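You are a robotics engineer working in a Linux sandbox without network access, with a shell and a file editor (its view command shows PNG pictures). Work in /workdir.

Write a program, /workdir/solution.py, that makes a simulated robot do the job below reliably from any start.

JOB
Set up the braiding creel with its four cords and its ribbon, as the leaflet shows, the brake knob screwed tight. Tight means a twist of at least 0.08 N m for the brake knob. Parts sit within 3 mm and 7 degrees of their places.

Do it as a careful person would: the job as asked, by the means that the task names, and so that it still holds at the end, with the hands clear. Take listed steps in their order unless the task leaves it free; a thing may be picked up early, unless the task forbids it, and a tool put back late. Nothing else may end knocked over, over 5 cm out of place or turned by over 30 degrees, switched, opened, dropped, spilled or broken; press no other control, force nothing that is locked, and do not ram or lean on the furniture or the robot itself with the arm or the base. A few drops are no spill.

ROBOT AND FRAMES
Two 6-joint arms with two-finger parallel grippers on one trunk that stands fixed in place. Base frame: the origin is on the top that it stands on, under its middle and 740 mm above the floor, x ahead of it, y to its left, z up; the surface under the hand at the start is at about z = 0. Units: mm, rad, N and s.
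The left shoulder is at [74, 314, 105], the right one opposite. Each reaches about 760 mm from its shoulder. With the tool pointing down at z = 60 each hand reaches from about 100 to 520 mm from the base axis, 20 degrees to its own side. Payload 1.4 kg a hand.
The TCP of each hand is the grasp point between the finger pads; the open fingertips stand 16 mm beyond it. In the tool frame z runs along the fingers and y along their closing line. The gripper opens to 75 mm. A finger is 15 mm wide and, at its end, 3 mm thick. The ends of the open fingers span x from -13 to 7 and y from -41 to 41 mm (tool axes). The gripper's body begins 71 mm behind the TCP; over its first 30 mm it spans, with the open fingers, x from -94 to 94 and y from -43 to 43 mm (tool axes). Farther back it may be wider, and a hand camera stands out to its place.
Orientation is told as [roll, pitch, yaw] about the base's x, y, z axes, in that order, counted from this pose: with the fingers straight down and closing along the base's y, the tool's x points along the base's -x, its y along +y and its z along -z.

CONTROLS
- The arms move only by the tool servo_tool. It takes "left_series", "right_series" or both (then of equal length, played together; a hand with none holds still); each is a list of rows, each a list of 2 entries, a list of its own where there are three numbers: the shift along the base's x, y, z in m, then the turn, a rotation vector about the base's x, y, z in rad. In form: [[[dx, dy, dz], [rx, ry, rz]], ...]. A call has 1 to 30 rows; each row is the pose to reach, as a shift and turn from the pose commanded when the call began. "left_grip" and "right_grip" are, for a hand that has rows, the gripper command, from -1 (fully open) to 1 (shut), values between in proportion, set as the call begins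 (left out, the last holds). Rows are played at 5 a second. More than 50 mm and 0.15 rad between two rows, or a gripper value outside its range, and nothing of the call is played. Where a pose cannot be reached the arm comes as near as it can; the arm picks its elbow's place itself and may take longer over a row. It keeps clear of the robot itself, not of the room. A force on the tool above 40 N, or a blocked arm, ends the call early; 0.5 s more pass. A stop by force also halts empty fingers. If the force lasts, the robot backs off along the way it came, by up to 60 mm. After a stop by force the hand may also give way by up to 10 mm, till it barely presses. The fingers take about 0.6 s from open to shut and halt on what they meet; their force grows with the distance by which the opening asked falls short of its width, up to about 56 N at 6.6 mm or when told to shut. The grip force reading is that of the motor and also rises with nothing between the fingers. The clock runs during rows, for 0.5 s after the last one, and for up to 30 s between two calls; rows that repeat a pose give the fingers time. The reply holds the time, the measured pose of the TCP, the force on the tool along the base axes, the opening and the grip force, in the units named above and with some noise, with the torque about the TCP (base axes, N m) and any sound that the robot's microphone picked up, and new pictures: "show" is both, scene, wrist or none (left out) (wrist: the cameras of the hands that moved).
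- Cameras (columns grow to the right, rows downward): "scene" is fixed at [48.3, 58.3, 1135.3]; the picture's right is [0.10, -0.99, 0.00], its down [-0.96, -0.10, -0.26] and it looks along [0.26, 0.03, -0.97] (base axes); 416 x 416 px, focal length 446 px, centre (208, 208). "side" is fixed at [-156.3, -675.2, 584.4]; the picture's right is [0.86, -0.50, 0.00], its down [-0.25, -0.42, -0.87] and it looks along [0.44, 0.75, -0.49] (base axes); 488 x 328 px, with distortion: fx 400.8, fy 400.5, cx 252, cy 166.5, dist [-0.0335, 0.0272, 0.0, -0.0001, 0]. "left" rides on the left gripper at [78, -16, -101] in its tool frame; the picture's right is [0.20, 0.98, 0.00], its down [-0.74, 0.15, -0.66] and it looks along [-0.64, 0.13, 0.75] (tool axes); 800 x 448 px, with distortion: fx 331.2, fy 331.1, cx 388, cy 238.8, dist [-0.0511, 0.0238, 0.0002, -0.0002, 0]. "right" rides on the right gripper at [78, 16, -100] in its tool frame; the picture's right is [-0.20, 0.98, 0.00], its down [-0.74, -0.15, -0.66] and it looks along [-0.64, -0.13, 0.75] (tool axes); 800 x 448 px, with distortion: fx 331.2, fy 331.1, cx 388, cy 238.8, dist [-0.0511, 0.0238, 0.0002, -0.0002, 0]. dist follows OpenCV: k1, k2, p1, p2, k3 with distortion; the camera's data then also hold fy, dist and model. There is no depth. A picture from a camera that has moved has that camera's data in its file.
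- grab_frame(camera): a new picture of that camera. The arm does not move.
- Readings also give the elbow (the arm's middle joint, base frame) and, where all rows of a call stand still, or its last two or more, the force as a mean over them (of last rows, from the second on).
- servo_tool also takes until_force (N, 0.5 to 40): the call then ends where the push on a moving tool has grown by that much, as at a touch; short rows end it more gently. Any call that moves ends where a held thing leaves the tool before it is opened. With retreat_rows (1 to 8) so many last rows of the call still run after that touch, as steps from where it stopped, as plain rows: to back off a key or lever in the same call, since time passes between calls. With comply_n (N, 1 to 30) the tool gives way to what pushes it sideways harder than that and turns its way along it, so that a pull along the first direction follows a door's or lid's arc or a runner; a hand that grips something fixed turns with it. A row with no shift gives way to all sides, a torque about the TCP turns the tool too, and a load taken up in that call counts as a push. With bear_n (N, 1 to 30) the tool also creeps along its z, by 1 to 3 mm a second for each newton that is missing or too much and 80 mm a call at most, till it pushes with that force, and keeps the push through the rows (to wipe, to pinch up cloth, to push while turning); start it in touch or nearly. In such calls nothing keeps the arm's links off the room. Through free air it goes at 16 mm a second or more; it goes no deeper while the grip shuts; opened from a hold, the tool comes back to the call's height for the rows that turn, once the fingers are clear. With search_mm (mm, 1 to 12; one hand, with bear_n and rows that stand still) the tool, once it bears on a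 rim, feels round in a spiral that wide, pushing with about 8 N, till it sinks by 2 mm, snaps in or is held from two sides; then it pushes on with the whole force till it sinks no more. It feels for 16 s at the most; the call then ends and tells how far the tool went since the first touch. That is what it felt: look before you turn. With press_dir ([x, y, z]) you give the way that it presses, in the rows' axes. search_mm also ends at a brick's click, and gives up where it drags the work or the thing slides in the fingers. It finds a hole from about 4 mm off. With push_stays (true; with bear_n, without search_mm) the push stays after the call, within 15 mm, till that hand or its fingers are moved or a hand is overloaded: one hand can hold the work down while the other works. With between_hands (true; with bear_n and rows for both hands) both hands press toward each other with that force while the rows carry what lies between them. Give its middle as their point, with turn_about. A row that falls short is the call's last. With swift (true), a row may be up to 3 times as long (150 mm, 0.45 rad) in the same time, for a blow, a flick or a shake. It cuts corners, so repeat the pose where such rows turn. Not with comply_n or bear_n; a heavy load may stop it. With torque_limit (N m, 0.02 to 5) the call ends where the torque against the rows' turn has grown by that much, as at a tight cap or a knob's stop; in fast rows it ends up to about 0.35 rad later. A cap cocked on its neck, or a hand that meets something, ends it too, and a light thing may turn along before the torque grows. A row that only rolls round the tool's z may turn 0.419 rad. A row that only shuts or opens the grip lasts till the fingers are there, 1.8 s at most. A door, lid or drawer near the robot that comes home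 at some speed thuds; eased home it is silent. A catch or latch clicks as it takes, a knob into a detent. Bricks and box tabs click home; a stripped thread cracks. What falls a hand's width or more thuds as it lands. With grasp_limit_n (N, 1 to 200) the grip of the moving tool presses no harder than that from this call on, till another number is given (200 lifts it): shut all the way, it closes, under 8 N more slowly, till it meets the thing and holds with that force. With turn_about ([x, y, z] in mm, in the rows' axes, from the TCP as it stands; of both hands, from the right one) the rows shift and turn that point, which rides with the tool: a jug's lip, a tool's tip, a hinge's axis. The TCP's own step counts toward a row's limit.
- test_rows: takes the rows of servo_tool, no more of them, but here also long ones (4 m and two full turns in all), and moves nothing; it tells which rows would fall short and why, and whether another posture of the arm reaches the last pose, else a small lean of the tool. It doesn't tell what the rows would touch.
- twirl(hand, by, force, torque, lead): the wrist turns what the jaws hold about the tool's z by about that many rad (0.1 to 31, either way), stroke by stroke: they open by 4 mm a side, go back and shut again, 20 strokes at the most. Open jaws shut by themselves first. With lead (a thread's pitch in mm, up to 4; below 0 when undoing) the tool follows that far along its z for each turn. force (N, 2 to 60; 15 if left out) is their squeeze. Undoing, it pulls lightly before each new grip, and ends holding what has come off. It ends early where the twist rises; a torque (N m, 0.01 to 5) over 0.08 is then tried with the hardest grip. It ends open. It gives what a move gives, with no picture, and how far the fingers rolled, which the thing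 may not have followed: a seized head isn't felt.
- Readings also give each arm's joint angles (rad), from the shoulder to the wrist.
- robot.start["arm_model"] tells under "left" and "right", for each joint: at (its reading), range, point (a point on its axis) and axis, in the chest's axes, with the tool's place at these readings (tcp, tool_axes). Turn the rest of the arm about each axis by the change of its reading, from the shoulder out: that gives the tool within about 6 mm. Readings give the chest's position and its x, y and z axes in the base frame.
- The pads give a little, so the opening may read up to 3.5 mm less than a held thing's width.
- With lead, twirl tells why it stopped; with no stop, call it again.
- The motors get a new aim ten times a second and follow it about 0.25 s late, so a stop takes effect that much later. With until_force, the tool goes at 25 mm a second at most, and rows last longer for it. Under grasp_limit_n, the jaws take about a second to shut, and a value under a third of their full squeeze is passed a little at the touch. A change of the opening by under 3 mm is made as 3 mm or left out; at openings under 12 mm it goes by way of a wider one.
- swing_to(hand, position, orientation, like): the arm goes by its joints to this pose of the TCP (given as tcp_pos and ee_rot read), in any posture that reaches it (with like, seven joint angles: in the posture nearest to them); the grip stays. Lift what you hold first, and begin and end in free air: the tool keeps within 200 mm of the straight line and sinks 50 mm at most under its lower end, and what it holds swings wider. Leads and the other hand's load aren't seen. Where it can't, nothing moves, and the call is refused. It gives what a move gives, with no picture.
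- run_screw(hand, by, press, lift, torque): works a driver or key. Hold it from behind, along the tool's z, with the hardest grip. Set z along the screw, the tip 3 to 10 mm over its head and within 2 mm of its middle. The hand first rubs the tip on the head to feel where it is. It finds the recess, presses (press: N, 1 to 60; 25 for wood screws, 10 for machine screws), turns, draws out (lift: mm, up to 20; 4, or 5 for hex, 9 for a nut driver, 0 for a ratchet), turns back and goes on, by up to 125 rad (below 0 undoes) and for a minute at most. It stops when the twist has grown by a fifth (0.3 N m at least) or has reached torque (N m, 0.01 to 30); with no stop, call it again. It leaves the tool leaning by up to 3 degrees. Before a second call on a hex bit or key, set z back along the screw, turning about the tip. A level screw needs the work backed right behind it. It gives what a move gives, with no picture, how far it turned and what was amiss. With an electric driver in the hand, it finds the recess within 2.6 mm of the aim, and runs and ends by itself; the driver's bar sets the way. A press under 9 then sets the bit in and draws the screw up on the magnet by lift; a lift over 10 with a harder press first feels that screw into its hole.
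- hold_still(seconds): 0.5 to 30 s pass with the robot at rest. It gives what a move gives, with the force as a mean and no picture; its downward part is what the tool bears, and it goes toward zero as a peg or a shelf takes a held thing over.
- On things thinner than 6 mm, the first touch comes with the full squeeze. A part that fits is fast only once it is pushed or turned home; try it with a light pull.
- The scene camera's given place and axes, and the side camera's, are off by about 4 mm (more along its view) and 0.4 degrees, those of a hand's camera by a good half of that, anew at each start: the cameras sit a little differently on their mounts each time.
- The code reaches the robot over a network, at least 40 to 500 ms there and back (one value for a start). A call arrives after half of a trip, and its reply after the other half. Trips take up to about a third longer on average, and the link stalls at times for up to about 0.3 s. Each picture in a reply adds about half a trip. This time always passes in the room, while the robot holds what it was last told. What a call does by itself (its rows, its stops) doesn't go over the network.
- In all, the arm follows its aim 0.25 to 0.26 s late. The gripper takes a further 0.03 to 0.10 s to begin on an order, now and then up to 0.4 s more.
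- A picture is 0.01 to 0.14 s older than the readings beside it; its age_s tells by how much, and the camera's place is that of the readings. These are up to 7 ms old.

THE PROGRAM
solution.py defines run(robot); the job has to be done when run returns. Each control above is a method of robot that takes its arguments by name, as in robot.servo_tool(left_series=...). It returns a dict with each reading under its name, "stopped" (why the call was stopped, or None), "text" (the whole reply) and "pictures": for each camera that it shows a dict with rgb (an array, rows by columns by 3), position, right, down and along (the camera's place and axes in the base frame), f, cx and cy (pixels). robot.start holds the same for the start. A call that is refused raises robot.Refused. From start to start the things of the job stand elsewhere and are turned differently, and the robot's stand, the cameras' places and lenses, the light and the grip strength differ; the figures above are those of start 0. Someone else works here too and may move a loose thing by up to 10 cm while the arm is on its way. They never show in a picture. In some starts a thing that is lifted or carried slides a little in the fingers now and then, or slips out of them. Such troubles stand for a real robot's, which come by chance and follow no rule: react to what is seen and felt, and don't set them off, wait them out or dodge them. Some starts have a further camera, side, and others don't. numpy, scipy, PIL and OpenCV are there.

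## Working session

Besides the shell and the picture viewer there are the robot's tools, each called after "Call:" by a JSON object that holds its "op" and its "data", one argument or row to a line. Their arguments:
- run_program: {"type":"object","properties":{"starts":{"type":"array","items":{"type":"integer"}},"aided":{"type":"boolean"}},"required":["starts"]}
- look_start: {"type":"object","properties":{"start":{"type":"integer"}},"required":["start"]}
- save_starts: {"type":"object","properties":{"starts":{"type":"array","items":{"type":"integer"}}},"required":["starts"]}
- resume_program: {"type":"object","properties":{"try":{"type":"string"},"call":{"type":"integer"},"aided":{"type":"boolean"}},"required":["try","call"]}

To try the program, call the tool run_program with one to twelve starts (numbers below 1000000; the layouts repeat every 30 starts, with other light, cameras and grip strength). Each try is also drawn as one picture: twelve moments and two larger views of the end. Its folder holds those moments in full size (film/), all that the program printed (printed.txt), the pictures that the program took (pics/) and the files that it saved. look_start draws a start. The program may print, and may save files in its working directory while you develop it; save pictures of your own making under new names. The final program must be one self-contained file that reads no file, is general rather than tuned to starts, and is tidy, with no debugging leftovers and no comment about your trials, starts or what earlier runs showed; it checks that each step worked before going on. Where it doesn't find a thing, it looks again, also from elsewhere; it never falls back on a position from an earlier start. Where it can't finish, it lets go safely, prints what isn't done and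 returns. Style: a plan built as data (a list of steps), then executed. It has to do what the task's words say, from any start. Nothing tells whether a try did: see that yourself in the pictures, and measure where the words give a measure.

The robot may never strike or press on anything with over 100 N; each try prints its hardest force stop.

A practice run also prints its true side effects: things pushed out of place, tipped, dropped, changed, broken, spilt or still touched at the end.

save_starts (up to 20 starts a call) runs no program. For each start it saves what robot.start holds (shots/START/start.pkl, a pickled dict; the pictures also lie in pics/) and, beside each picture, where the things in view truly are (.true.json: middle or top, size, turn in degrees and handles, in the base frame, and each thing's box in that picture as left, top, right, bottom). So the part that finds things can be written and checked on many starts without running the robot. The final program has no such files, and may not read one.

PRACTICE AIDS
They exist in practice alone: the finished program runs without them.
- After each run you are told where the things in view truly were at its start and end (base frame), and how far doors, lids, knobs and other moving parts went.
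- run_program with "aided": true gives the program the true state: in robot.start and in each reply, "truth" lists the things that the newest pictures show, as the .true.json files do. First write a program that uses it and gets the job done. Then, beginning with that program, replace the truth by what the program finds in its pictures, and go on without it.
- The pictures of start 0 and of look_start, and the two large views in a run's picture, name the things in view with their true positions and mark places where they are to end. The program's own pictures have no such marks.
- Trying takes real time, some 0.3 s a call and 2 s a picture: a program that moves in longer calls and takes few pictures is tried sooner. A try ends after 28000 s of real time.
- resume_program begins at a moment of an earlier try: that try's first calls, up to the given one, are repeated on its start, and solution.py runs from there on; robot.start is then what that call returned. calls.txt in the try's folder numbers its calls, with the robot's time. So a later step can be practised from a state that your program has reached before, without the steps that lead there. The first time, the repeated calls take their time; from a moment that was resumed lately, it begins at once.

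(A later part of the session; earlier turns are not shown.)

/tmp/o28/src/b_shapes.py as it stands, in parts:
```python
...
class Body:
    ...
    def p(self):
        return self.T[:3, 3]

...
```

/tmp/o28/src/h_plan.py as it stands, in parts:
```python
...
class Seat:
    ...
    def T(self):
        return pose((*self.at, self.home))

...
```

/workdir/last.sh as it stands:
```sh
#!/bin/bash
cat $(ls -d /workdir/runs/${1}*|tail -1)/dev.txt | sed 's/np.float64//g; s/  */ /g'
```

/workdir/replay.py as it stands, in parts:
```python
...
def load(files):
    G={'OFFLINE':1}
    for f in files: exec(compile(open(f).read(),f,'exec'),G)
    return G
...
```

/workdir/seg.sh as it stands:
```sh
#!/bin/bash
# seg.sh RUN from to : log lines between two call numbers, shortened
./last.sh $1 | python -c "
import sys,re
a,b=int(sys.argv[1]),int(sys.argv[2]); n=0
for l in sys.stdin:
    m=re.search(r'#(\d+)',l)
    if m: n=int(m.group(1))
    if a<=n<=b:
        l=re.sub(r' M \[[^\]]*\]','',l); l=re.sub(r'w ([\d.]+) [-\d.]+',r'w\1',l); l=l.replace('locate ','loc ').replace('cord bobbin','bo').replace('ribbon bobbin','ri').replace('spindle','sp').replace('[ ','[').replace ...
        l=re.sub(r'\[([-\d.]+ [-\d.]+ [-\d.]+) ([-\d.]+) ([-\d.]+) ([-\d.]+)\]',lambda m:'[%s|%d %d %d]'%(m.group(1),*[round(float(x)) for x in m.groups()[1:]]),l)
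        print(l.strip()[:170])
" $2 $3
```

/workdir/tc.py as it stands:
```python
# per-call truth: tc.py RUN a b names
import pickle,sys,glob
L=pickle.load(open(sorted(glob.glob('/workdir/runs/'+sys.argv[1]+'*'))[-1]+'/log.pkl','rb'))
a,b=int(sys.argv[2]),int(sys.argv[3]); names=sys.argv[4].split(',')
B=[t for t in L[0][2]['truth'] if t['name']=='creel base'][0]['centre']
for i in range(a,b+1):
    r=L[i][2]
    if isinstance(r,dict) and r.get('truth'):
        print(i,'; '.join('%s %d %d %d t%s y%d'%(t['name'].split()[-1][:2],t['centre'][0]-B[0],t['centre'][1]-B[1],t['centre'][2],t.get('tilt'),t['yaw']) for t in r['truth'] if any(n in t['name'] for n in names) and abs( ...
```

```bash
cd /workdir; for s in 0 11 12 31; do echo "## $s"; ./last.sh "032*start$s" | grep "^CYC\|^=====" | awk 'NR<=4 || NR%6==0 || NR>38' | cut -c1-130; done; python tc.py "032*start11" 264 270 base,spindle;  python tc.py "032*start12" 272 279 base,spindle
```

```text
## 0
===== survey #33 36s leaflet [187. -62. -0.]
===== #33 spindle L t16 p10 r0/5 c0.2 [110 140 9]>[-112 -12 17] seat 2s
CYC -3 1.2 0 [ 0 1 0 0 -121 0 0] [-0.5, 0.0, 5.7] -> [ 0 0 0 0 -121 0 0]
CYC -3 1.2 1 [ 0 1 0 0 -121 0 0] [0.7, -0.3, 6.4] -> [ 0 0 0 0 -121 0 0]
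CYC -3 1.2 3 [ 0 1 0 0 -121 0 0] [2.1, -0.7, 8.1] -> [ 0 0 0 0 -121 0 0]
CYC -3 1.2 9 [ -1 1 0 1 -120 0 0] [1.2, -0.4, 4.2] -> [ 0 0 0 0 -120 0 0]
CYC -3 1.2 15 [ 0 1 0 0 -120 0 0] [1.4, -0.1, 5.5] -> [ 0 0 0 0 -120 0 0]
CYC -3 1.2 21 [ 0 0 0 0 -118 0 0] [0.7, -0.5, 4.8] -> [ 0 0 0 0 -118 0 0]
CYC -3 1.2 27 [ 0 0 0 0 -117 0 0] [0.7, -0.1, 5.4] -> [ 0 0 0 0 -117 0 0]
CYC -3 1.2 33 [ -1 1 0 1 -116 0 0] [0.9, -1.9, 2.7] -> [ 0 1 0 0 -116 0 0]
CYC -3 1.2 36 [ 0 1 0 0 -116 0 0] [0.4, -0.9, 4.9] -> [ 0 1 0 0 -116 0 0]
CYC -3 1.2 37 [ 0 1 0 1 -115 0 0] [0.9, -0.9, 5.9] -> [ 0 0 0 0 -115 0 0]
CYC -3 1.2 38 [ 0 1 0 0 -115 0 0] [0.5, 0.8, 5.6] -> [ 0 1 0 0 -115 0 0]
CYC -3 1.2 39 [ 0 0 0 0 -115 0 0] [0.2, -1.2, 6.0] -> [ 0 0 0 0 -115 0 0]
CYC 9 1.0 0 [ 0 0 7 0 -115 0 0] [-0.5, 0.1, -0.6] -> [ 51 12 -16 97 -117 0 0]
## 11
===== survey #33 35s leaflet [ 188. -164. -0.]
===== #33 spindle L t8 p10 r-4/-4 c0.0 [ 40 200 10]>[-112 -12 17] seat 2s
CYC -3 1.2 0 [ 0 1 0 0 -133 0 0] [-1.0, -1.3, 4.3] -> [ 0 1 0 0 -133 0 0]
CYC -3 1.2 1 [ 0 0 0 0 -132 0 0] [-0.3, -0.1, 4.9] -> [ 0 0 0 0 -132 0 0]
CYC -3 1.2 3 [ 0 0 0 0 -132 0 0] [-0.5, 0.9, 4.4] -> [ 0 0 0 0 -132 0 0]
CYC -3 1.2 9 [ 0 1 0 0 -132 0 0] [2.0, -0.7, 3.0] -> [ 0 0 0 0 -132 0 0]
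CYC -3 1.2 15 [ 0 1 0 0 -132 0 0] [0.7, 0.8, 4.7] -> [ 0 1 0 0 -132 0 0]
CYC -3 1.2 21 [ 0 1 0 0 -132 0 0] [-0.6, -0.5, 5.9] -> [ 0 1 0 0 -132 0 0]
CYC -3 1.2 27 [ 0 0 0 0 -131 0 0] [1.6, -1.4, 1.6] -> [ 0 0 0 0 -131 0 0]
CYC -3 1.2 33 [ 0 1 0 0 -130 0 0] [-0.9, 0.2, 6.3] -> [ 0 1 0 0 -130 0 0]
CYC -3 1.2 36 [ 0 1 0 0 -130 0 0] [0.0, -0.7, 6.3] -> [ 0 1 0 0 -130 0 0]
CYC -3 1.2 37 [ 0 0 0 0 -130 0 0] [0.5, -0.1, 6.9] -> [ 0 0 0 0 -130 0 0]
CYC -3 1.2 38 [ -1 0 0 0 -130 0 0] [1.3, -1.4, 4.4] -> [ 0 0 0 0 -130 0 0]
CYC -3 1.2 39 [ 0 0 0 0 -129 0 0] [-0.5, -0.8, 6.8] -> [ 0 0 0 0 -129 0 0]
===== TROUBLE #270 the left arm was stopped: stopped in row 5 (left hand): the force on the tool passed its limit at 40 N (the rea
## 12
===== survey #33 34s leaflet [181. -52. -0.]
===== #33 spindle L t16 p10 r0/6 c0.2 [138 360 9]>[112 -12 17] seat 2s
CYC -3 1.2 0 [ 0 0 0 0 -24 0 0] [0.9, -0.1, 4.1] -> [ 0 0 0 0 -24 0 0]
CYC -3 1.2 1 [ 0 0 0 0 -25 0 0] [0.0, 1.0, 5.2] -> [ 0 0 0 0 -25 0 0]
CYC -3 1.2 3 [ 0 1 0 0 -28 0 0] [1.1, -2.0, 6.9] -> [ 0 0 0 0 -28 0 0]
CYC -3 1.2 9 [ 0 0 0 0 -30 0 0] [-0.6, -1.0, 4.7] -> [ 0 0 0 0 -30 0 0]
CYC -3 1.2 15 [ 1 0 0 0 -30 0 0] [2.3, -1.9, 2.7] -> [ 0 0 0 0 -30 0 0]
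CYC -3 1.2 21 [ 0 1 0 1 -29 0 0] [1.1, 0.6, 4.8] -> [ 0 0 0 0 -29 0 0]
CYC -3 1.2 27 [ 1 0 0 1 -30 0 0] [-0.6, -0.5, 3.8] -> [ 0 0 0 0 -30 0 0]
CYC -3 1.2 33 [ 0 0 0 0 -29 0 0] [1.0, -0.4, 5.2] -> [ 0 0 0 0 -29 0 0]
CYC -3 1.2 36 [ 0 0 0 0 -29 0 0] [0.8, 0.1, 5.7] -> [ 0 0 0 0 -29 0 0]
CYC -3 1.2 37 [ 0 0 0 1 -29 0 0] [1.5, -0.4, 2.3] -> [ 0 0 0 0 -29 0 0]
CYC -3 1.2 38 [ 0 0 0 1 -30 0 0] [-0.8, 1.1, 2.5] -> [ 0 0 0 0 -30 0 0]
CYC -3 1.2 39 [ 0 0 0 1 -30 0 0] [1.0, -0.3, 1.4] -> [ 0 0 0 0 -30 0 0]
CYC 9 1.0 0 [ 0 1 8 1 -30 0 0] [-0.1, 1.1, -0.6] -> [ 0 -1 0 0 -57 -3 -1]
CYC 9 1.0 1 [ 0 0 10 1 -58 -3 -1] [0.1, -0.5, -1.2] -> [ 3 7 0 1 -33 -3 -1]
## 31
===== survey #33 34s leaflet [186. -79. -0.]
===== #33 spindle L t8 p10 r-4/6 c0.1 [ 41 200 9]>[112 -12 17] seat 1s
CYC -3 1.2 0 [ 0 0 0 0 -115 0 0] [0.2, -0.5, 4.6] -> [ 0 0 0 0 -115 0 0]
CYC -3 1.2 1 [ 0 0 0 0 -115 0 0] [-0.3, -1.1, 4.6] -> [ 0 0 0 0 -115 0 0]
CYC -3 1.2 3 [ 0 0 0 0 -117 0 0] [0.1, -0.3, 5.0] -> [ 0 0 0 0 -117 0 0]
CYC -3 1.2 9 [ 0 1 0 1 -119 0 0] [1.6, -0.4, 4.0] -> [ 0 0 0 0 -119 0 0]
CYC -3 1.2 15 [ 0 1 0 1 -119 0 0] [0.8, -1.2, 4.4] -> [ 0 0 0 0 -119 0 0]
CYC -3 1.2 21 [ 0 1 0 0 -120 0 0] [0.4, -1.5, 6.6] -> [ 0 0 0 0 -120 0 0]
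CYC -3 1.2 27 [ 0 1 0 1 -120 0 0] [-0.3, -0.7, 3.7] -> [ 0 0 0 0 -120 0 0]
CYC -3 1.2 33 [ 0 1 0 1 -119 0 0] [0.4, -0.8, 4.3] -> [ 0 1 0 0 -119 0 0]
CYC -3 1.2 36 [ 0 1 0 0 -120 0 0] [-0.7, 1.3, 5.0] -> [ 0 1 0 0 -120 0 0]
CYC -3 1.2 37 [ 0 1 0 0 -120 0 0] [0.1, 0.0, 6.2] -> [ 0 1 0 0 -120 0 0]
CYC -3 1.2 38 [ 1 1 0 0 -120 0 0] [-0.8, 0.1, 4.7] -> [ 1 0 0 0 -120 0 0]
CYC -3 1.2 39 [ 1 1 0 1 -120 0 0] [-0.2, -0.6, 3.3] -> [ 1 0 0 0 -120 0 0]
CYC 9 1.0 0 [ 0 1 6 1 -120 0 0] [1.7, 0.5, -0.9] -> [ 56 -25 -46 88 -6 0 0]
264 ba 0 0 61 t0 y0; sp -112 -12 59 t0 y-129; sp 143 122 51 t0 y105
265 ba 0 0 61 t0 y0; sp -112 -12 59 t0 y-129; sp 143 122 51 t0 y105
266 ba 0 0 61 t0 y0; sp -112 -12 59 t0 y-129; sp 143 122 51 t0 y105
267 ba 0 0 61 t0 y0; sp -112 -12 59 t0 y-129; sp 143 122 51 t0 y105
268 ba 0 0 61 t0 y0; sp -112 -12 68 t0 y-129; sp 143 122 51 t0 y105
269 ba 0 0 61 t0 y0; sp -112 -12 67 t0 y-130; sp 143 122 51 t0 y105
270 ba 11 -11 61 t0 y4; sp -103 -39 59 t1 y-119; sp 144 122 51 t0 y106
272 ba 0 0 61 t0 y0; sp -27 -96 51 t0 y83; sp 112 -11 67 t1 y-30
273 ba -3 -1 61 t0 y0; sp -27 -96 51 t0 y83; sp 109 -14 59 t0 y-57
274 ba -3 -1 61 t0 y0; sp -27 -96 51 t0 y83; sp 109 -14 59 t0 y-57
275 ba -3 -1 61 t0 y0; sp -27 -96 51 t0 y83; sp 109 -14 59 t0 y-57
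276 ba -3 -1 61 t0 y0; sp -27 -96 51 t0 y83; sp 109 -13 60 t1 y-58
277 ba -3 -1 61 t0 y0; sp -27 -96 51 t0 y83; sp 109 -13 67 t1 y-58
278 ba -3 -1 61 t0 y0; sp -27 -96 51 t0 y83; sp 109 -13 69 t1 y-58
279 ba -3 -1 61 t0 y0; sp -27 -96 51 t0 y83; sp 112 -6 59 t1 y-33
```

```bash
cd /workdir && ./seg.sh "031*start97" 167 205 | cut -c1-150; python tc.py "031*start97" 180 200 knob
```

```text
look l #167 [0.2 -0.5 -0.4|-1 -2 0] 121/127
leads sp 3 0.78[52 281 19] t97 0.78[52 281 18] t96 0.57[54 237 24] t81 0.30[49 304 19] t97 0.21[54 277 52] t0
===== survey #167 32s leaflet [178. -60. -0.]
found comb [70.5 -334.2 9.] True err [0.2 0.8 -0.] tilt 0/1
found brake knob [-49.4 -311.5 9.1] True err [0.6 0.5 -0.4] tilt 0/0
found bo [-117.7 209.5 9.2] True err [0.3 -0.5 0.2] tilt 0/0
found bo [-35.8 164.6 9.1] True err [0.2 -0.4 0.1] tilt 0/0
found bo [-77.7 288.5 9.1] True err [0.3 -0.5 0.1] tilt 0/0
found bo [184.1 201.7 0.] True err [0.1 -0.3 0.] tilt 0/0
found sp [55. 104.8 9.] True err [0. -0.2 0.] tilt 0/0
found sp [37.1 -110.3 9.] True err [0.1 0.7 0.] tilt 0/0
found sp [106.2 332.7 8.8] True err [0.2 -0.3 -0.2] tilt 0/0
found sp [54.2 238.5 23.7] True err [0.7 0.1 -0.3] tilt 97/97
===== #167 brake knob L t-8 p32 r-115/102 c3.5 [-49 -311 9]>[0 15 102] seat 0s
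look l #170 [-1.4 -0.1 1.1|0 -3 -2] 124/128
loc brake knob 0.78 [0.5 0.5 1.4|0 1 0] [-48.9 -311. 10.5] err [1.1 1. 1.] tilt 0/0
#171 miss [-0.5 -3.8 3.3|-14 -7 -8] F [-1.1 2.8 -0.9] w46.9
#172 miss [-1.9 0.6 -3.1|8 2 -7] F [-0.1 0.5 0.5] w46.9
#173 miss [0.4 -2.1 4.4|-12 -6 5] F [-0.9 2.3 -1.3] w46.9
#174 miss [-0.1 -0.6 4.|-5 -2 1] F [0.3 -2.7 -0.1] w46.9
look l #175 [-0.3 0.3 -0.9|2 -1 -1] 80/82
loc brake knob 0.86 [0.8 0.6 1.4|0 1 0] [-48.6 -310.9 10.5] err [1.4 1.1 1.] tilt 0/0
#176 miss [1.2 1.1 -2.7|9 1 3] F [0.1 -0.2 0.6] w46.9
#177 miss [0.9 1.1 -2.9|7 1 3] F [0.9 -2.4 0.2] w46.9
#178 miss [0.5 0.5 -1.4|4 1 -3] F [1.4 -1.5 0.1] w46.9
#179 grip F [1.5 -2.9 -0.2] w31.4
look l #180 [0.1 0. -0.6|2 0 0] 76/78 held 13/59 [-48.6 -310.6 9.9]err [1.4 1.3 0.4] tilt 0/0
loc brake knob 0.81 [-0.8 0. 1.1|0 0 0] [-49.3 -310.6 11.] err [0.7 1.4 1.5] tilt 0/0
loc brake knob 0.80 [-1.2 0. 0.8|3 13 0] [-49.7 -310.6 10.7] err [0.4 1.4 1.2] tilt 0/1
regard [-48.8 -310.6 12.3] err [1.2 1.4 2.8] tilt 0/0
look l #184 [-0.8 -0.1 -0.6|1 -3 -2] 493/561 held 56/60 [-2.5 16.1 125.3]err [0.6 0. 1.8] tilt 1/1
loc brake knob 0.87 [-0.1 0.5 -1.2|1 0 0] [-2.5 16.6 124.1] err [0.6 0.6 0.6] tilt 1/1
loc brake knob 0.88 [-0. 1. -1.5|14 -7 0] [-2.5 17.1 123.8] err [0.5 0.8 0.3] tilt 1/1
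regard [-2.4 16.2 125.] err [0.7 0.1 1.5] tilt 1/1
#185 miss [-2.8 0.1 -4.7|6 18 -3] F [-0.5 0.2 0.2] w31.4 [-3.2 15.3 117.3]
#186 miss [-1.4 -0.1 0.2|0 3 -5] F [1.9 0.1 -0.6] w31.4 [-1.5 14.9 119.2]
look l #187 [-0.2 0.2 0.1|-1 0 -2] 505/576 held 57/60 [-1.4 15. 119.1]err [0.6 0. 1.6] tilt 0/0
loc brake knob 0.86 [-0. 0.5 -1.1|1 0 0] [-1.5 15.4 118.4] err [0.5 0.4 0.9] tilt 0/0
loc brake knob 0.89 [0.1 0.8 -1.2|11 -11 0] [-1.4 15.7 118.3] err [0.5 0.6 0.8] tilt 0/1
regard [-1.4 15. 119.1] err [0.6 -0. 1.6] tilt 0/0
#188 miss [-2.4 -0. -1.5|-1 8 -5] F [-0.8 0.7 3.3] w31.4 [-2.6 15. 115.5]
#189 miss [-2.2 0.3 0.7|-1 6 -2] F [1.0 0.7 2.7] w31.4 [-2.3 15.3 115.7]
#190 miss [-2.1 0.2 6.6|-10 12 4] F [0.8 2.3 8.4] w31.4 [-2.3 15. 115.2]
#192 miss [0.9 0.8 0.7|-4 -4 4] F [1.2 -0.3 -0.2] w31.4 [1. 15.8 119.7]
look l #193 [0.3 0.8 -0.2|0 0 3] 472/532 held 57/59 [1.2 16.5 119.5]err [1.2 -0.4 2.] tilt 0/0
loc brake knob 0.89 [0. 0.5 -1.1|1 -1 0] [1.2 16.9 118.8] err [1.1 -0. 1.3] tilt 0/0
loc brake knob 0.89 [0.1 0.8 -1.3|13 -10 0] [1.2 17.3 118.6] err [1.1 0.2 1.1] tilt 0/1
regard [1.3 16.4 119.6] err [1.2 -0.5 2.1] tilt 0/0
#194 miss [1.5 1. -1.2|-1 2 6] F [-0.5 0.3 0.3] w31.4 [1.4 16. 115.8]
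#195 miss [1.3 0.4 -0.8|-3 3 4] F [2.9 0.0 0.2] w31.4 [1.3 15.3 114.2]
#196 miss [0.4 -0.2 3.3|-5 -9 2] F [3.0 0.2 2.0] w31.4 [0.5 14.7 111.9]
#198 miss [-0.7 0.2 -3.9|1 13 6] F [-1.3 0.1 -2.0] w31.4 [-1. 12.9 115.1]
look l #199 [0.4 0.4 0.3|-1 -2 1] 478/547 held 57/59 [-0.4 13.1 115.4]err [0.7 0.1 1.9] tilt 1/1
loc brake knob 0.89 [0.1 0.3 -1.2|1 0 0] [-0.4 13.2 114.5] err [0.7 0.2 1.] tilt 1/1
loc brake knob 0.89 [0.1 0.7 -1.6|12 -6 -1] [-0.4 13.7 114.1] err [0.6 0.6 0.6] tilt 1/1
regard [-0.5 12.9 114.9] err [0.6 -0.1 1.4] tilt 1/1
#200 miss [-0.3 -0.5 -0.6|1 2 -3] F [1.6 -0.1 -1.4] w31.4 [-0.4 12.2 116.4]
#201 miss [0.2 0.4 0.5|-1 -1 4] F [2.1 -0.2 -0.2] w31.4 [0.2 13. 115.5]
#202 miss [0. -1.3 5.9|-6 -5 -9] F [-0.3 1.1 8.2] w31.4 [0.1 11.1 114.5]
#204 miss [-0.8 -1.2 -1.5|-2 3 0] F [-0.1 -0.9 -1.4] w31.4 [-0.9 16.1 117.5]
look l #205 [-0.6 -0.7 -0.4|0 0 -2] 470/532 held 46/60 [-1.4 15.4 117.1]err [0.7 -0.6 1.6] tilt 4/0
loc brake knob 0.73 [0.2 -0.2 -0.2|4 0 0] [-1.4 15.2 117.6] err [0.7 -0.9 2.1] tilt 4/0
loc brake knob 0.88 [-0.1 1.4 -1.1|75 0 -1] [-1.6 16.8 116.7] err [0.4 0. 1.2] tilt 4/4
regard [-1.4 16.5 117.6] err [0.6 -0.2 2.1] tilt 4/4
180 
181 
182 kn -16 -56 128 t12 y103
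183 kn -3 16 134 t1 y-163
184 kn -3 16 134 t1 y-162
185 kn -4 16 126 t1 y-162
186 kn -2 15 128 t0 y-162
187 kn -2 15 128 t0 y-162
188 kn -3 15 124 t0 y-162
189 kn -3 15 124 t0 y-162
190 kn -3 15 124 t1 y-162
191 kn -3 16 132 t1 y-162
192 kn 0 17 128 t0 y-162
193 kn 0 17 128 t0 y-162
194 kn 1 17 124 t0 y-162
195 kn 1 16 123 t0 y-162
196 kn 0 15 120 t0 y-165
197 kn 1 15 127 t0 y-165
198 kn -1 13 124 t1 y-165
199 kn -1 13 124 t1 y-165
200 kn -1 13 125 t1 y-165
```

```bash
cd /workdir && ./seg.sh "031*start112" 548 580 | cut -c1-150; python tc.py "031*start112" 566 580 cord | tr ';' '\n' | grep "bo -1[01]"; ./seg.sh "031*start104" 500 503 | cut -c1-250;  ./last.sh "031*start104" | grep "#502"
```

```text
look l #548 [0.1 -0.4 -0.1|1 2 0] 366/426
===== #548 bo L t42 p44 r-3/6 c2.5 [176 300 5]>[-112 -12 43] seat 2s
look l #550 [-0.8 0.8 0.4|0 0 2] 72/76
loc bo 0.53 [8.8 5.3 -5.7|62 -116 -15] [184.9 305.1 -0.7] err [6.1 3.5 -5.] tilt 13/8
#551 miss [1.4 -1.4 6.2|1 -13 -2] F [2.1 0.8 0.6] w60.2
#552 miss [-0.5 -0.5 1.4|0 -5 0] F [0.5 0.7 0.6] w60.2
#553 miss [2.2 0. 2.2|0 -7 -1] F [0.2 -1.0 0.9] w60.2
look l #554 [0.5 -0.1 0.4|1 -1 -1] 141/145
loc bo 0.65 [1. 1.3 -4.2|5 -28 -1] [177.1 301.1 0.8] err [0.4 0.9 -3.7] tilt 13/12
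#555 miss [2.5 1.4 1.1|4 -8 2] F [-2.4 -1.7 -0.6] w60.2
#556 miss [0.5 -0.3 0.7|1 -1 0] F [2.3 0.3 0.3] w60.2
#557 grip F [2.9 0.0 -0.2] w43.2
look l #558 [-0.4 0. 0.|-1 0 1] 151/166 held 43/168 [176.5 301.1 0.8]err [-0.1 2. -4.8] tilt 14/12
loc bo 0.65 [-0.9 -1. -0.5|-18 57 4] [175.6 300.1 0.2] err [0.4 1.5 -5.7] tilt 14/16
loc bo 0.57 [-1.2 -1.9 2.9|18 -68 -4] [175.3 299.2 3.7] err [-3. -0.3 -1.6] tilt 14/9
regard [175.7 300.1 0.3] err [0.5 1.5 -5.7] tilt 14/16
look l #561 [-0.6 0.5 -1.5|5 4 1] 298/363 held 138/222 [-111.4 -10.1 114.]err [2.6 -1.1 -5.] tilt 2/0
loc bo 0.78 [0.2 -0.3 4.2|-7 -11 0] [-111.3 -10.4 118.2] err [2.5 -1.2 -0.8] tilt 2/1
loc bo 0.57 [7.4 -2.6 0.|-3 -1 2] [-104.1 -12.7 114.] err [10. -3.6 -5.] tilt 2/0
regard [-111.2 -10.5 118.3] err [2.5 -1.3 -0.7] tilt 2/1
#562 miss [1.1 -0.9 -2.2|4 7 2] F [0.6 0.3 0.6] w43.2 [-111.1 -12.8 107.7]
#563 miss [0.4 -0.4 0.8|-1 0 2] F [1.3 -0.6 1.0] w43.2 [-111.6 -12.4 107.8]
look l #564 [-0.3 0.1 0.1|1 0 0] 296/359 held 131/169 [-111.9 -12.2 107.8]err [2.1 -1.2 -1.2] tilt 1/0
loc bo 0.78 [8.1 -2.6 4.7|-15 -26 0] [-104. -14.5 108.3] err [9.6 -3.3 -0.7] tilt 1/1
loc bo 0.78 [8.1 -2.6 4.8|-18 -35 1] [-104. -14.5 108.4] err [9.4 -3.2 -0.6] tilt 1/1
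regard [-104. -14.6 108.3] err [9.7 -3.4 -0.8] tilt 1/1
#565 miss [-1.5 1. 0.3|1 -3 3] F [0.0 -0.3 -0.9] w43.2 [-113.4 -10.9 105.3]
#566 miss [-0.4 0.1 -1.4|2 8 -2] F [-1.1 0.2 0.5] w42.9 [-112.7 -11.8 101.4]
#567 miss [4.5 -3.5 8.8|-23 -31 -1] F [0.0 -0.1 2.5] w42.9 [-106.6 -16.2 101.4]
#569 miss [-0.3 0.1 -1.1|1 3 -3] F [0.1 0.5 -2.3] w42.9 [-112.4 -11.9 105.9]
look l #570 [-0.5 0.1 -0.3|2 1 -1] 303/384 held 183/229 [-112.9 -11.7 105.4]err [9.1 -2.8 -0.6] tilt 0/0
loc bo 0.79 [8.1 -2.8 4.7|-19 -34 0] [-113. -11.8 105.6] err [8.9 -2.8 -0.4] tilt 0/0
loc bo 0.79 [8.2 -2.8 4.7|-19 -35 1] [-112.9 -11.8 105.6] err [9. -2.8 -0.4] tilt 0/0
regard [-112.9 -11.8 105.7] err [9. -2.8 -0.3] tilt 0/0
#571 miss [-0.1 -0.5 -0.7|0 1 2] F [-1.5 1.0 -0.6] w42.9 [-112.1 -12.5 104.3]
#572 miss [-1.2 -0.6 0.2|0 -1 -3] F [0.8 -1.4 0.9] w42.9 [-113.1 -12.6 103.2]
#573 miss [6.7 -5.2 8.9|-28 -34 4] F [-1.2 -0.5 4.2] w42.9 [-104.2 -18.1 101.6]
#575 miss [-0.4 0. -0.3|1 2 0] F [-0.2 0.3 -2.0] w42.9 [-114.5 -10.7 106.6]
look l #576 [0.4 0.5 -0.1|0 0 0] 315/392 held 187/230 [-114.1 -10.2 106.6]err [9.9 -3.2 -0.4] tilt 0/0
loc bo 0.79 [8.3 -2.6 4.4|-13 -25 0] [-114. -10.1 106.3] err [10.3 -3.2 -0.7] tilt 0/1
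loc bo 0.80 [8.3 -2.7 4.6|-18 -36 1] [-114. -10.1 106.6] err [10. -3.2 -0.4] tilt 0/0
regard [-114.1 -10.2 106.4] err [10.2 -3.3 -0.6] tilt 0/1
#577 miss [-0.2 -0.4 0.5|0 1 -4] F [0.8 0.3 0.2] w42.9 [-114.4 -11.2 105.5]
#578 miss [0.6 -0.3 -0.|-3 -3 2] F [0.3 -0.6 0.7] w42.9 [-113.3 -11.2 103.]
#579 miss [3.8 -3.7 8.8|-24 -27 -2] F [-0.6 -0.5 2.5] w42.9 [-109.4 -15.2 101.4]
567 bo -117 -13 127 t3 y-115
568 bo -118 -12 133 t2 y-115
573 bo -114 -15 127 t3 y-114
574 bo -114 -15 132 t2 y-114
look l #500 [-0.1 0.3 -0.8|0 0 -2] 469/510
===== #500 comb R t16 p8 r-74/64 c0.9 [70 -334 9]>[0 -52 33] seat 0s
#502 servo_tool: right hand out of reach approached as far as the arm can: row 9 (row 9: the arm would meet the robot's body; short by 7.0 mm and 0.035 rad) None
===== TROUBLE #502 the right arm was stopped: it fell short
 #502 servo_tool: right hand out of reach, approached as far as the arm can: row 9 (row 9: the arm would meet the robot's body; short by 7.0 mm and 0.035 rad) None
===== TROUBLE #502 the right arm was stopped: it fell short
```

```bash
cd /workdir && ./seg.sh "031*start112" 367 373 | cut -c1-150; ./seg.sh "031*start112" 415 431 | grep -v found | cut -c1-150;  python - <<'E'
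import pickle,numpy as np
np.set_printoptions(precision=2,suppress=True,linewidth=200)
L=pickle.load(open('/workdir/runs/031_start104/log.pkl','rb'))
for i in (500,501,502,533,534):
    n,kw,r=L[i]
    print(i,n,[ (k,len(v)) for k,v in kw.items() if 'series' in k],r['right_tcp_pos'],r['right_ee_rot'],r['right_joint angles'],r['left_tcp_pos'],r['left_joint angles'])
print(np.array(L[502][1]['right_series']).reshape(-1,6)*[1000,1000,1000,1,1,1]+np.r_[L[501][2]['right_tcp_pos'],0,0,0])
E
cat > kn.py <<'E'
import pickle,glob,re,numpy as np
for d in sorted(glob.glob('/workdir/runs/0[23]*')):
    if d.split('/')[-1][:3]<'028': continue
    try: L=pickle.load(open(d+'/log.pkl','rb')); T=open(d+'/dev.txt').read().replace('np.float64','')
    except Exception: continue
    on=False; out=[]
    for l in T.split('\n'):
        if l.startswith('===== #'): on='knob' in l and 'seat' in l
        if l.startswith('=== entered'): on=False
        m=re.match(r'\s+#(\d+) (?:miss|slide) \[([^\]]*)\] F \[([^\]]*)\].* \[([^\]]*)\]$',l)
        if on and m:
            i=int(m.group(1)); miss=[float(x) for x in m.group(2).split()]; p=[float(x) for x in m.group(4).split()]
            if len(p)==3 and 100<p[2]-miss[2]<109.5:
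                k=[t for t in L[i][2]['truth'] if 'knob' in t['name']]
                out.append('%.1f/%s'%(p[2],k[0]['centre'][2]-10.5 if k else '?'))
    if out: print(d.split('/')[-1],' '.join(out))
E
python kn.py
```

```text
look l #367 [0. -0.4 -0.2|2 2 0] 488/566
===== #367 sp L t110 p10 r-5/-105 c11.3 [147 191 15]>[-44 -148 24] 55s
look l #369 [0.5 1.1 1.8|-4 6 1] 288/322
loc sp 0.50 [-7.3 -0. 0.1|0 0 13] [139.5 191.3 15.] err [-7.8 0.2 -0.2] tilt 97/97
#370 miss [-0.8 0.4 -2.2|-1 6 -1] F [2.5 0.6 0.7] w25.9
#371 miss [-0.6 0.1 -0.8|-2 -2 2] F [2.4 -0.3 0.1] w25.9
look l #372 [-0.2 0.3 -0.2|1 0 2] 317/339
loc sp 0.40 [-6.3 -0.3 -0.4|0 0 23] [140.5 191. 14.5] err [-6.8 0.3 -0.6] tilt 97/97
===== TROUBLE #372 the sp is not where it was
#373 grip F [3.8 -0.3 0.0] w25.9
look l #416 [0.1 1.3 1.8|-4 6 0] 313/333
loc sp 0.62 [1. -0.2 -0.4|0 0 14] [148.3 191.2 14.4] err [1. 0.1 -0.8] tilt 97/97
#417 miss [-0.7 0.2 0.5|-2 2 4] F [1.9 0.6 -0.8] w26.2
#418 miss [-1.2 0.4 1.6|-2 -1 -2] F [3.0 0.0 0.1] w26.2
look l #419 [0.5 -0.6 -0.3|3 0 2] 331/353
loc sp 0.61 [1.7 -0. -0.9|0 1 16] [149. 191.3 13.9] err [1.7 0.3 -1.3] tilt 97/97
#420 miss [-0.5 0.7 2.6|-1 -2 4] F [-1.0 0.4 0.1] w26.2
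#421 miss [0.1 0. 1.3|-1 -1 0] F [-1.6 -0.2 -0.8] w26.2
#422 grip F [-0.9 -0.4 1.5] w8.6
look l #423 [0.2 0.1 0.3|1 0 0] 341/363 held 0/3 [149.2 191.5 14.2]err [1.8 0.5 -1.] tilt 97/97
loc sp 0.16 [-0.8 -0.4 -1.1|0 -1 0] [148.3 191.1 13.1] err [1. 0.1 -2.1] tilt 97/97
loc sp 0.15 [-0.8 -0.5 -1.1|0 -1 0] [148.3 191. 13.1] err [1. 0. -2.] tilt 97/97
regard [149.1 191.4 14.] err [1.8 0.4 -1.1] tilt 97/97
look l #427 [-1.1 0.9 1.1|0 -8 1] 280/363 held 1/3 [-45.4 -145.9 44.4]err [-1.5 0.5 -0.1] tilt 98/98
loc sp 0.16 [0.1 0.3 -0.3|0 1 0] [-45.3 -145.6 44.1] err [-1.4 0.7 -0.4] tilt 98/98
loc sp 0.30 [0.4 -0.7 0.2|-1 1 4] [-44.9 -146.6 44.6] err [-1. -0.4 0.1] tilt 98/98
regard [-45.4 -146. 44.5] err [-1.5 0.4 -0.] tilt 98/98
#428 miss [2.7 -2.9 2.|-5 -6 0] F [0.4 -0.5 1.5] w8.6 [-40.8 -150.5 24.]
#429 grip F [0.1 -0.1 1.1] w25.6 [-41. -150.5 23.6]
look l #431 [-0.4 -0. 0.3|-4 -4 0] 263/342
loc sp 0.80 [3.8 -1.5 -0.|0 0 5] [-39.7 -149.1 23.9] err [0.2 0.9 -0.2] tilt 97/97
===== #431 sp L t-60 p10 r94/-78 c9.0 [-40 -149 24]>[-5 -160 9] 51s
500 servo_tool [('left_series', 1)] [129.5, -457.0, 215.7] [0.051, -0.304, -1.253] [-1.201, -0.412, 0.0, 1.768, 1.478, 1.538, 0.051] [171.1, 148.7, 120.1] [0.869, -0.302, 0.0, 2.087, 1.203, 1.524, 0.112]
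501 servo_tool [('left_series', 25)] [129.5, -457.0, 215.7] [0.051, -0.304, -1.253] [-1.201, -0.412, 0.0, 1.768, 1.478, 1.538, 0.051] [122.9, 461.4, 206.8] [-1.223, -0.398, 0.0, 1.794, 1.464, 1.548, 0.007]
502 servo_tool [('right_series', 30)] [86.9, -349.1, 289.8] [0.133, -1.068, -1.318] [-1.199, -1.175, 0.0, 1.775, 1.468, 1.541, 0.058] [122.8, 461.4, 207.0] [-1.223, -0.396, 0.0, 1.792, 1.464, 1.548, 0.005]
533 servo_tool [('right_series', 30)] [360.3, -207.2, 97.8] [-0.068, -0.335, 1.541] [0.271, 0.061, 0.0, 1.855, 1.054, 1.274, -1.232] [126.3, 457.8, 204.9] [-1.215, -0.401, 0.0, 1.805, 1.464, 1.532, 0.014]
534 servo_tool [('right_series', 2)] [358.4, -207.4, 78.2] [-0.002, -0.316, 1.52] [0.271, 0.124, 0.0, 1.861, 1.052, 1.272, -1.232] [126.2, 457.8, 204.9] [-1.215, -0.401, 0.0, 1.805, 1.464, 1.532, 0.014]
[[ 125.36 -446.11  229.38   -0.09   -0.03   -0.  ]
 [ 121.31 -435.59  241.31   -0.17   -0.07   -0.  ]
 [ 116.9  -424.12  252.21   -0.26   -0.1    -0.  ]
 [ 112.15 -411.79  262.01   -0.34   -0.13   -0.  ]
 [ 107.11 -398.7   270.62   -0.43   -0.16   -0.  ]
 [ 101.81 -384.92  277.98   -0.51   -0.2    -0.  ]
 [  96.29 -370.57  284.02   -0.59   -0.23   -0.  ]
 [  90.58 -355.75  288.69   -0.68   -0.26   -0.  ]
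 [  84.74 -340.58  291.94   -0.76   -0.29   -0.  ]
 [  93.58 -351.13  292.76   -0.75   -0.29    0.13]
 [  99.99 -355.53  294.55   -0.75   -0.28    0.25]
 [ 107.22 -359.38  296.25   -0.75   -0.28    0.36]
 [ 115.23 -362.59  297.87   -0.75   -0.28    0.48]
 [ 123.97 -365.05  299.4    -0.76   -0.28    0.6 ]
 [ 133.39 -366.67  300.84   -0.77   -0.28    0.71]
 [ 143.42 -367.34  302.18   -0.77   -0.29    0.83]
 [ 153.97 -366.97  303.42   -0.78   -0.29    0.95]
 [ 164.94 -365.47  304.56   -0.8    -0.3     1.06]
 [ 176.24 -362.78  305.59   -0.81   -0.3     1.18]
 [ 187.74 -358.81  306.51   -0.83   -0.31    1.29]
 [ 199.3  -353.53  307.31   -0.84   -0.32    1.41]
 [ 210.81 -346.88  308.     -0.86   -0.33    1.52]
 [ 222.1  -338.83  308.57   -0.88   -0.35    1.64]
 [ 233.03 -329.38  309.01   -0.91   -0.36    1.75]
 [ 243.45 -318.53  309.32   -0.93   -0.38    1.86]
 [ 253.19 -306.3   309.5    -0.96   -0.4     1.97]
 [ 262.1  -292.72  309.55   -0.99   -0.43    2.08]
 [ 270.02 -277.85  309.46   -1.02   -0.45    2.19]
 [ 276.79 -261.76  309.24   -1.05   -0.49    2.3 ]
 [ 282.28 -244.55  308.87   -1.09   -0.52    2.4 ]]
028_start35 109.7/109.5
028_start37 109.8/109.5
028_start39 109.9/109.5
028_start43 113.6/113.5 110.4/109.5
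028_start47 109.8/109.5
028_start52 110.4/109.5
030_start67 109.2/109.5
030_start73 113.6/113.5
030_start80 109.9/109.5
030_start82 109.4/109.5
030_start93 110.3/109.5
031_start103 109.6/109.5
031_start104 109.7/109.5
031_start110 109.3/109.5
031_start112 109.4/109.5
031_start97 115.2/113.5 111.9/109.5 114.5/112.5 114.8/113.5 111.8/109.5 115.1/113.5 112.3/109.5 115.4/113.5 115.2/113.5 115.8/113.5 115.3/113.5 115.6/113.5 115.1/113.5 111.2/109.5
031_start99 109.2/109.5
```

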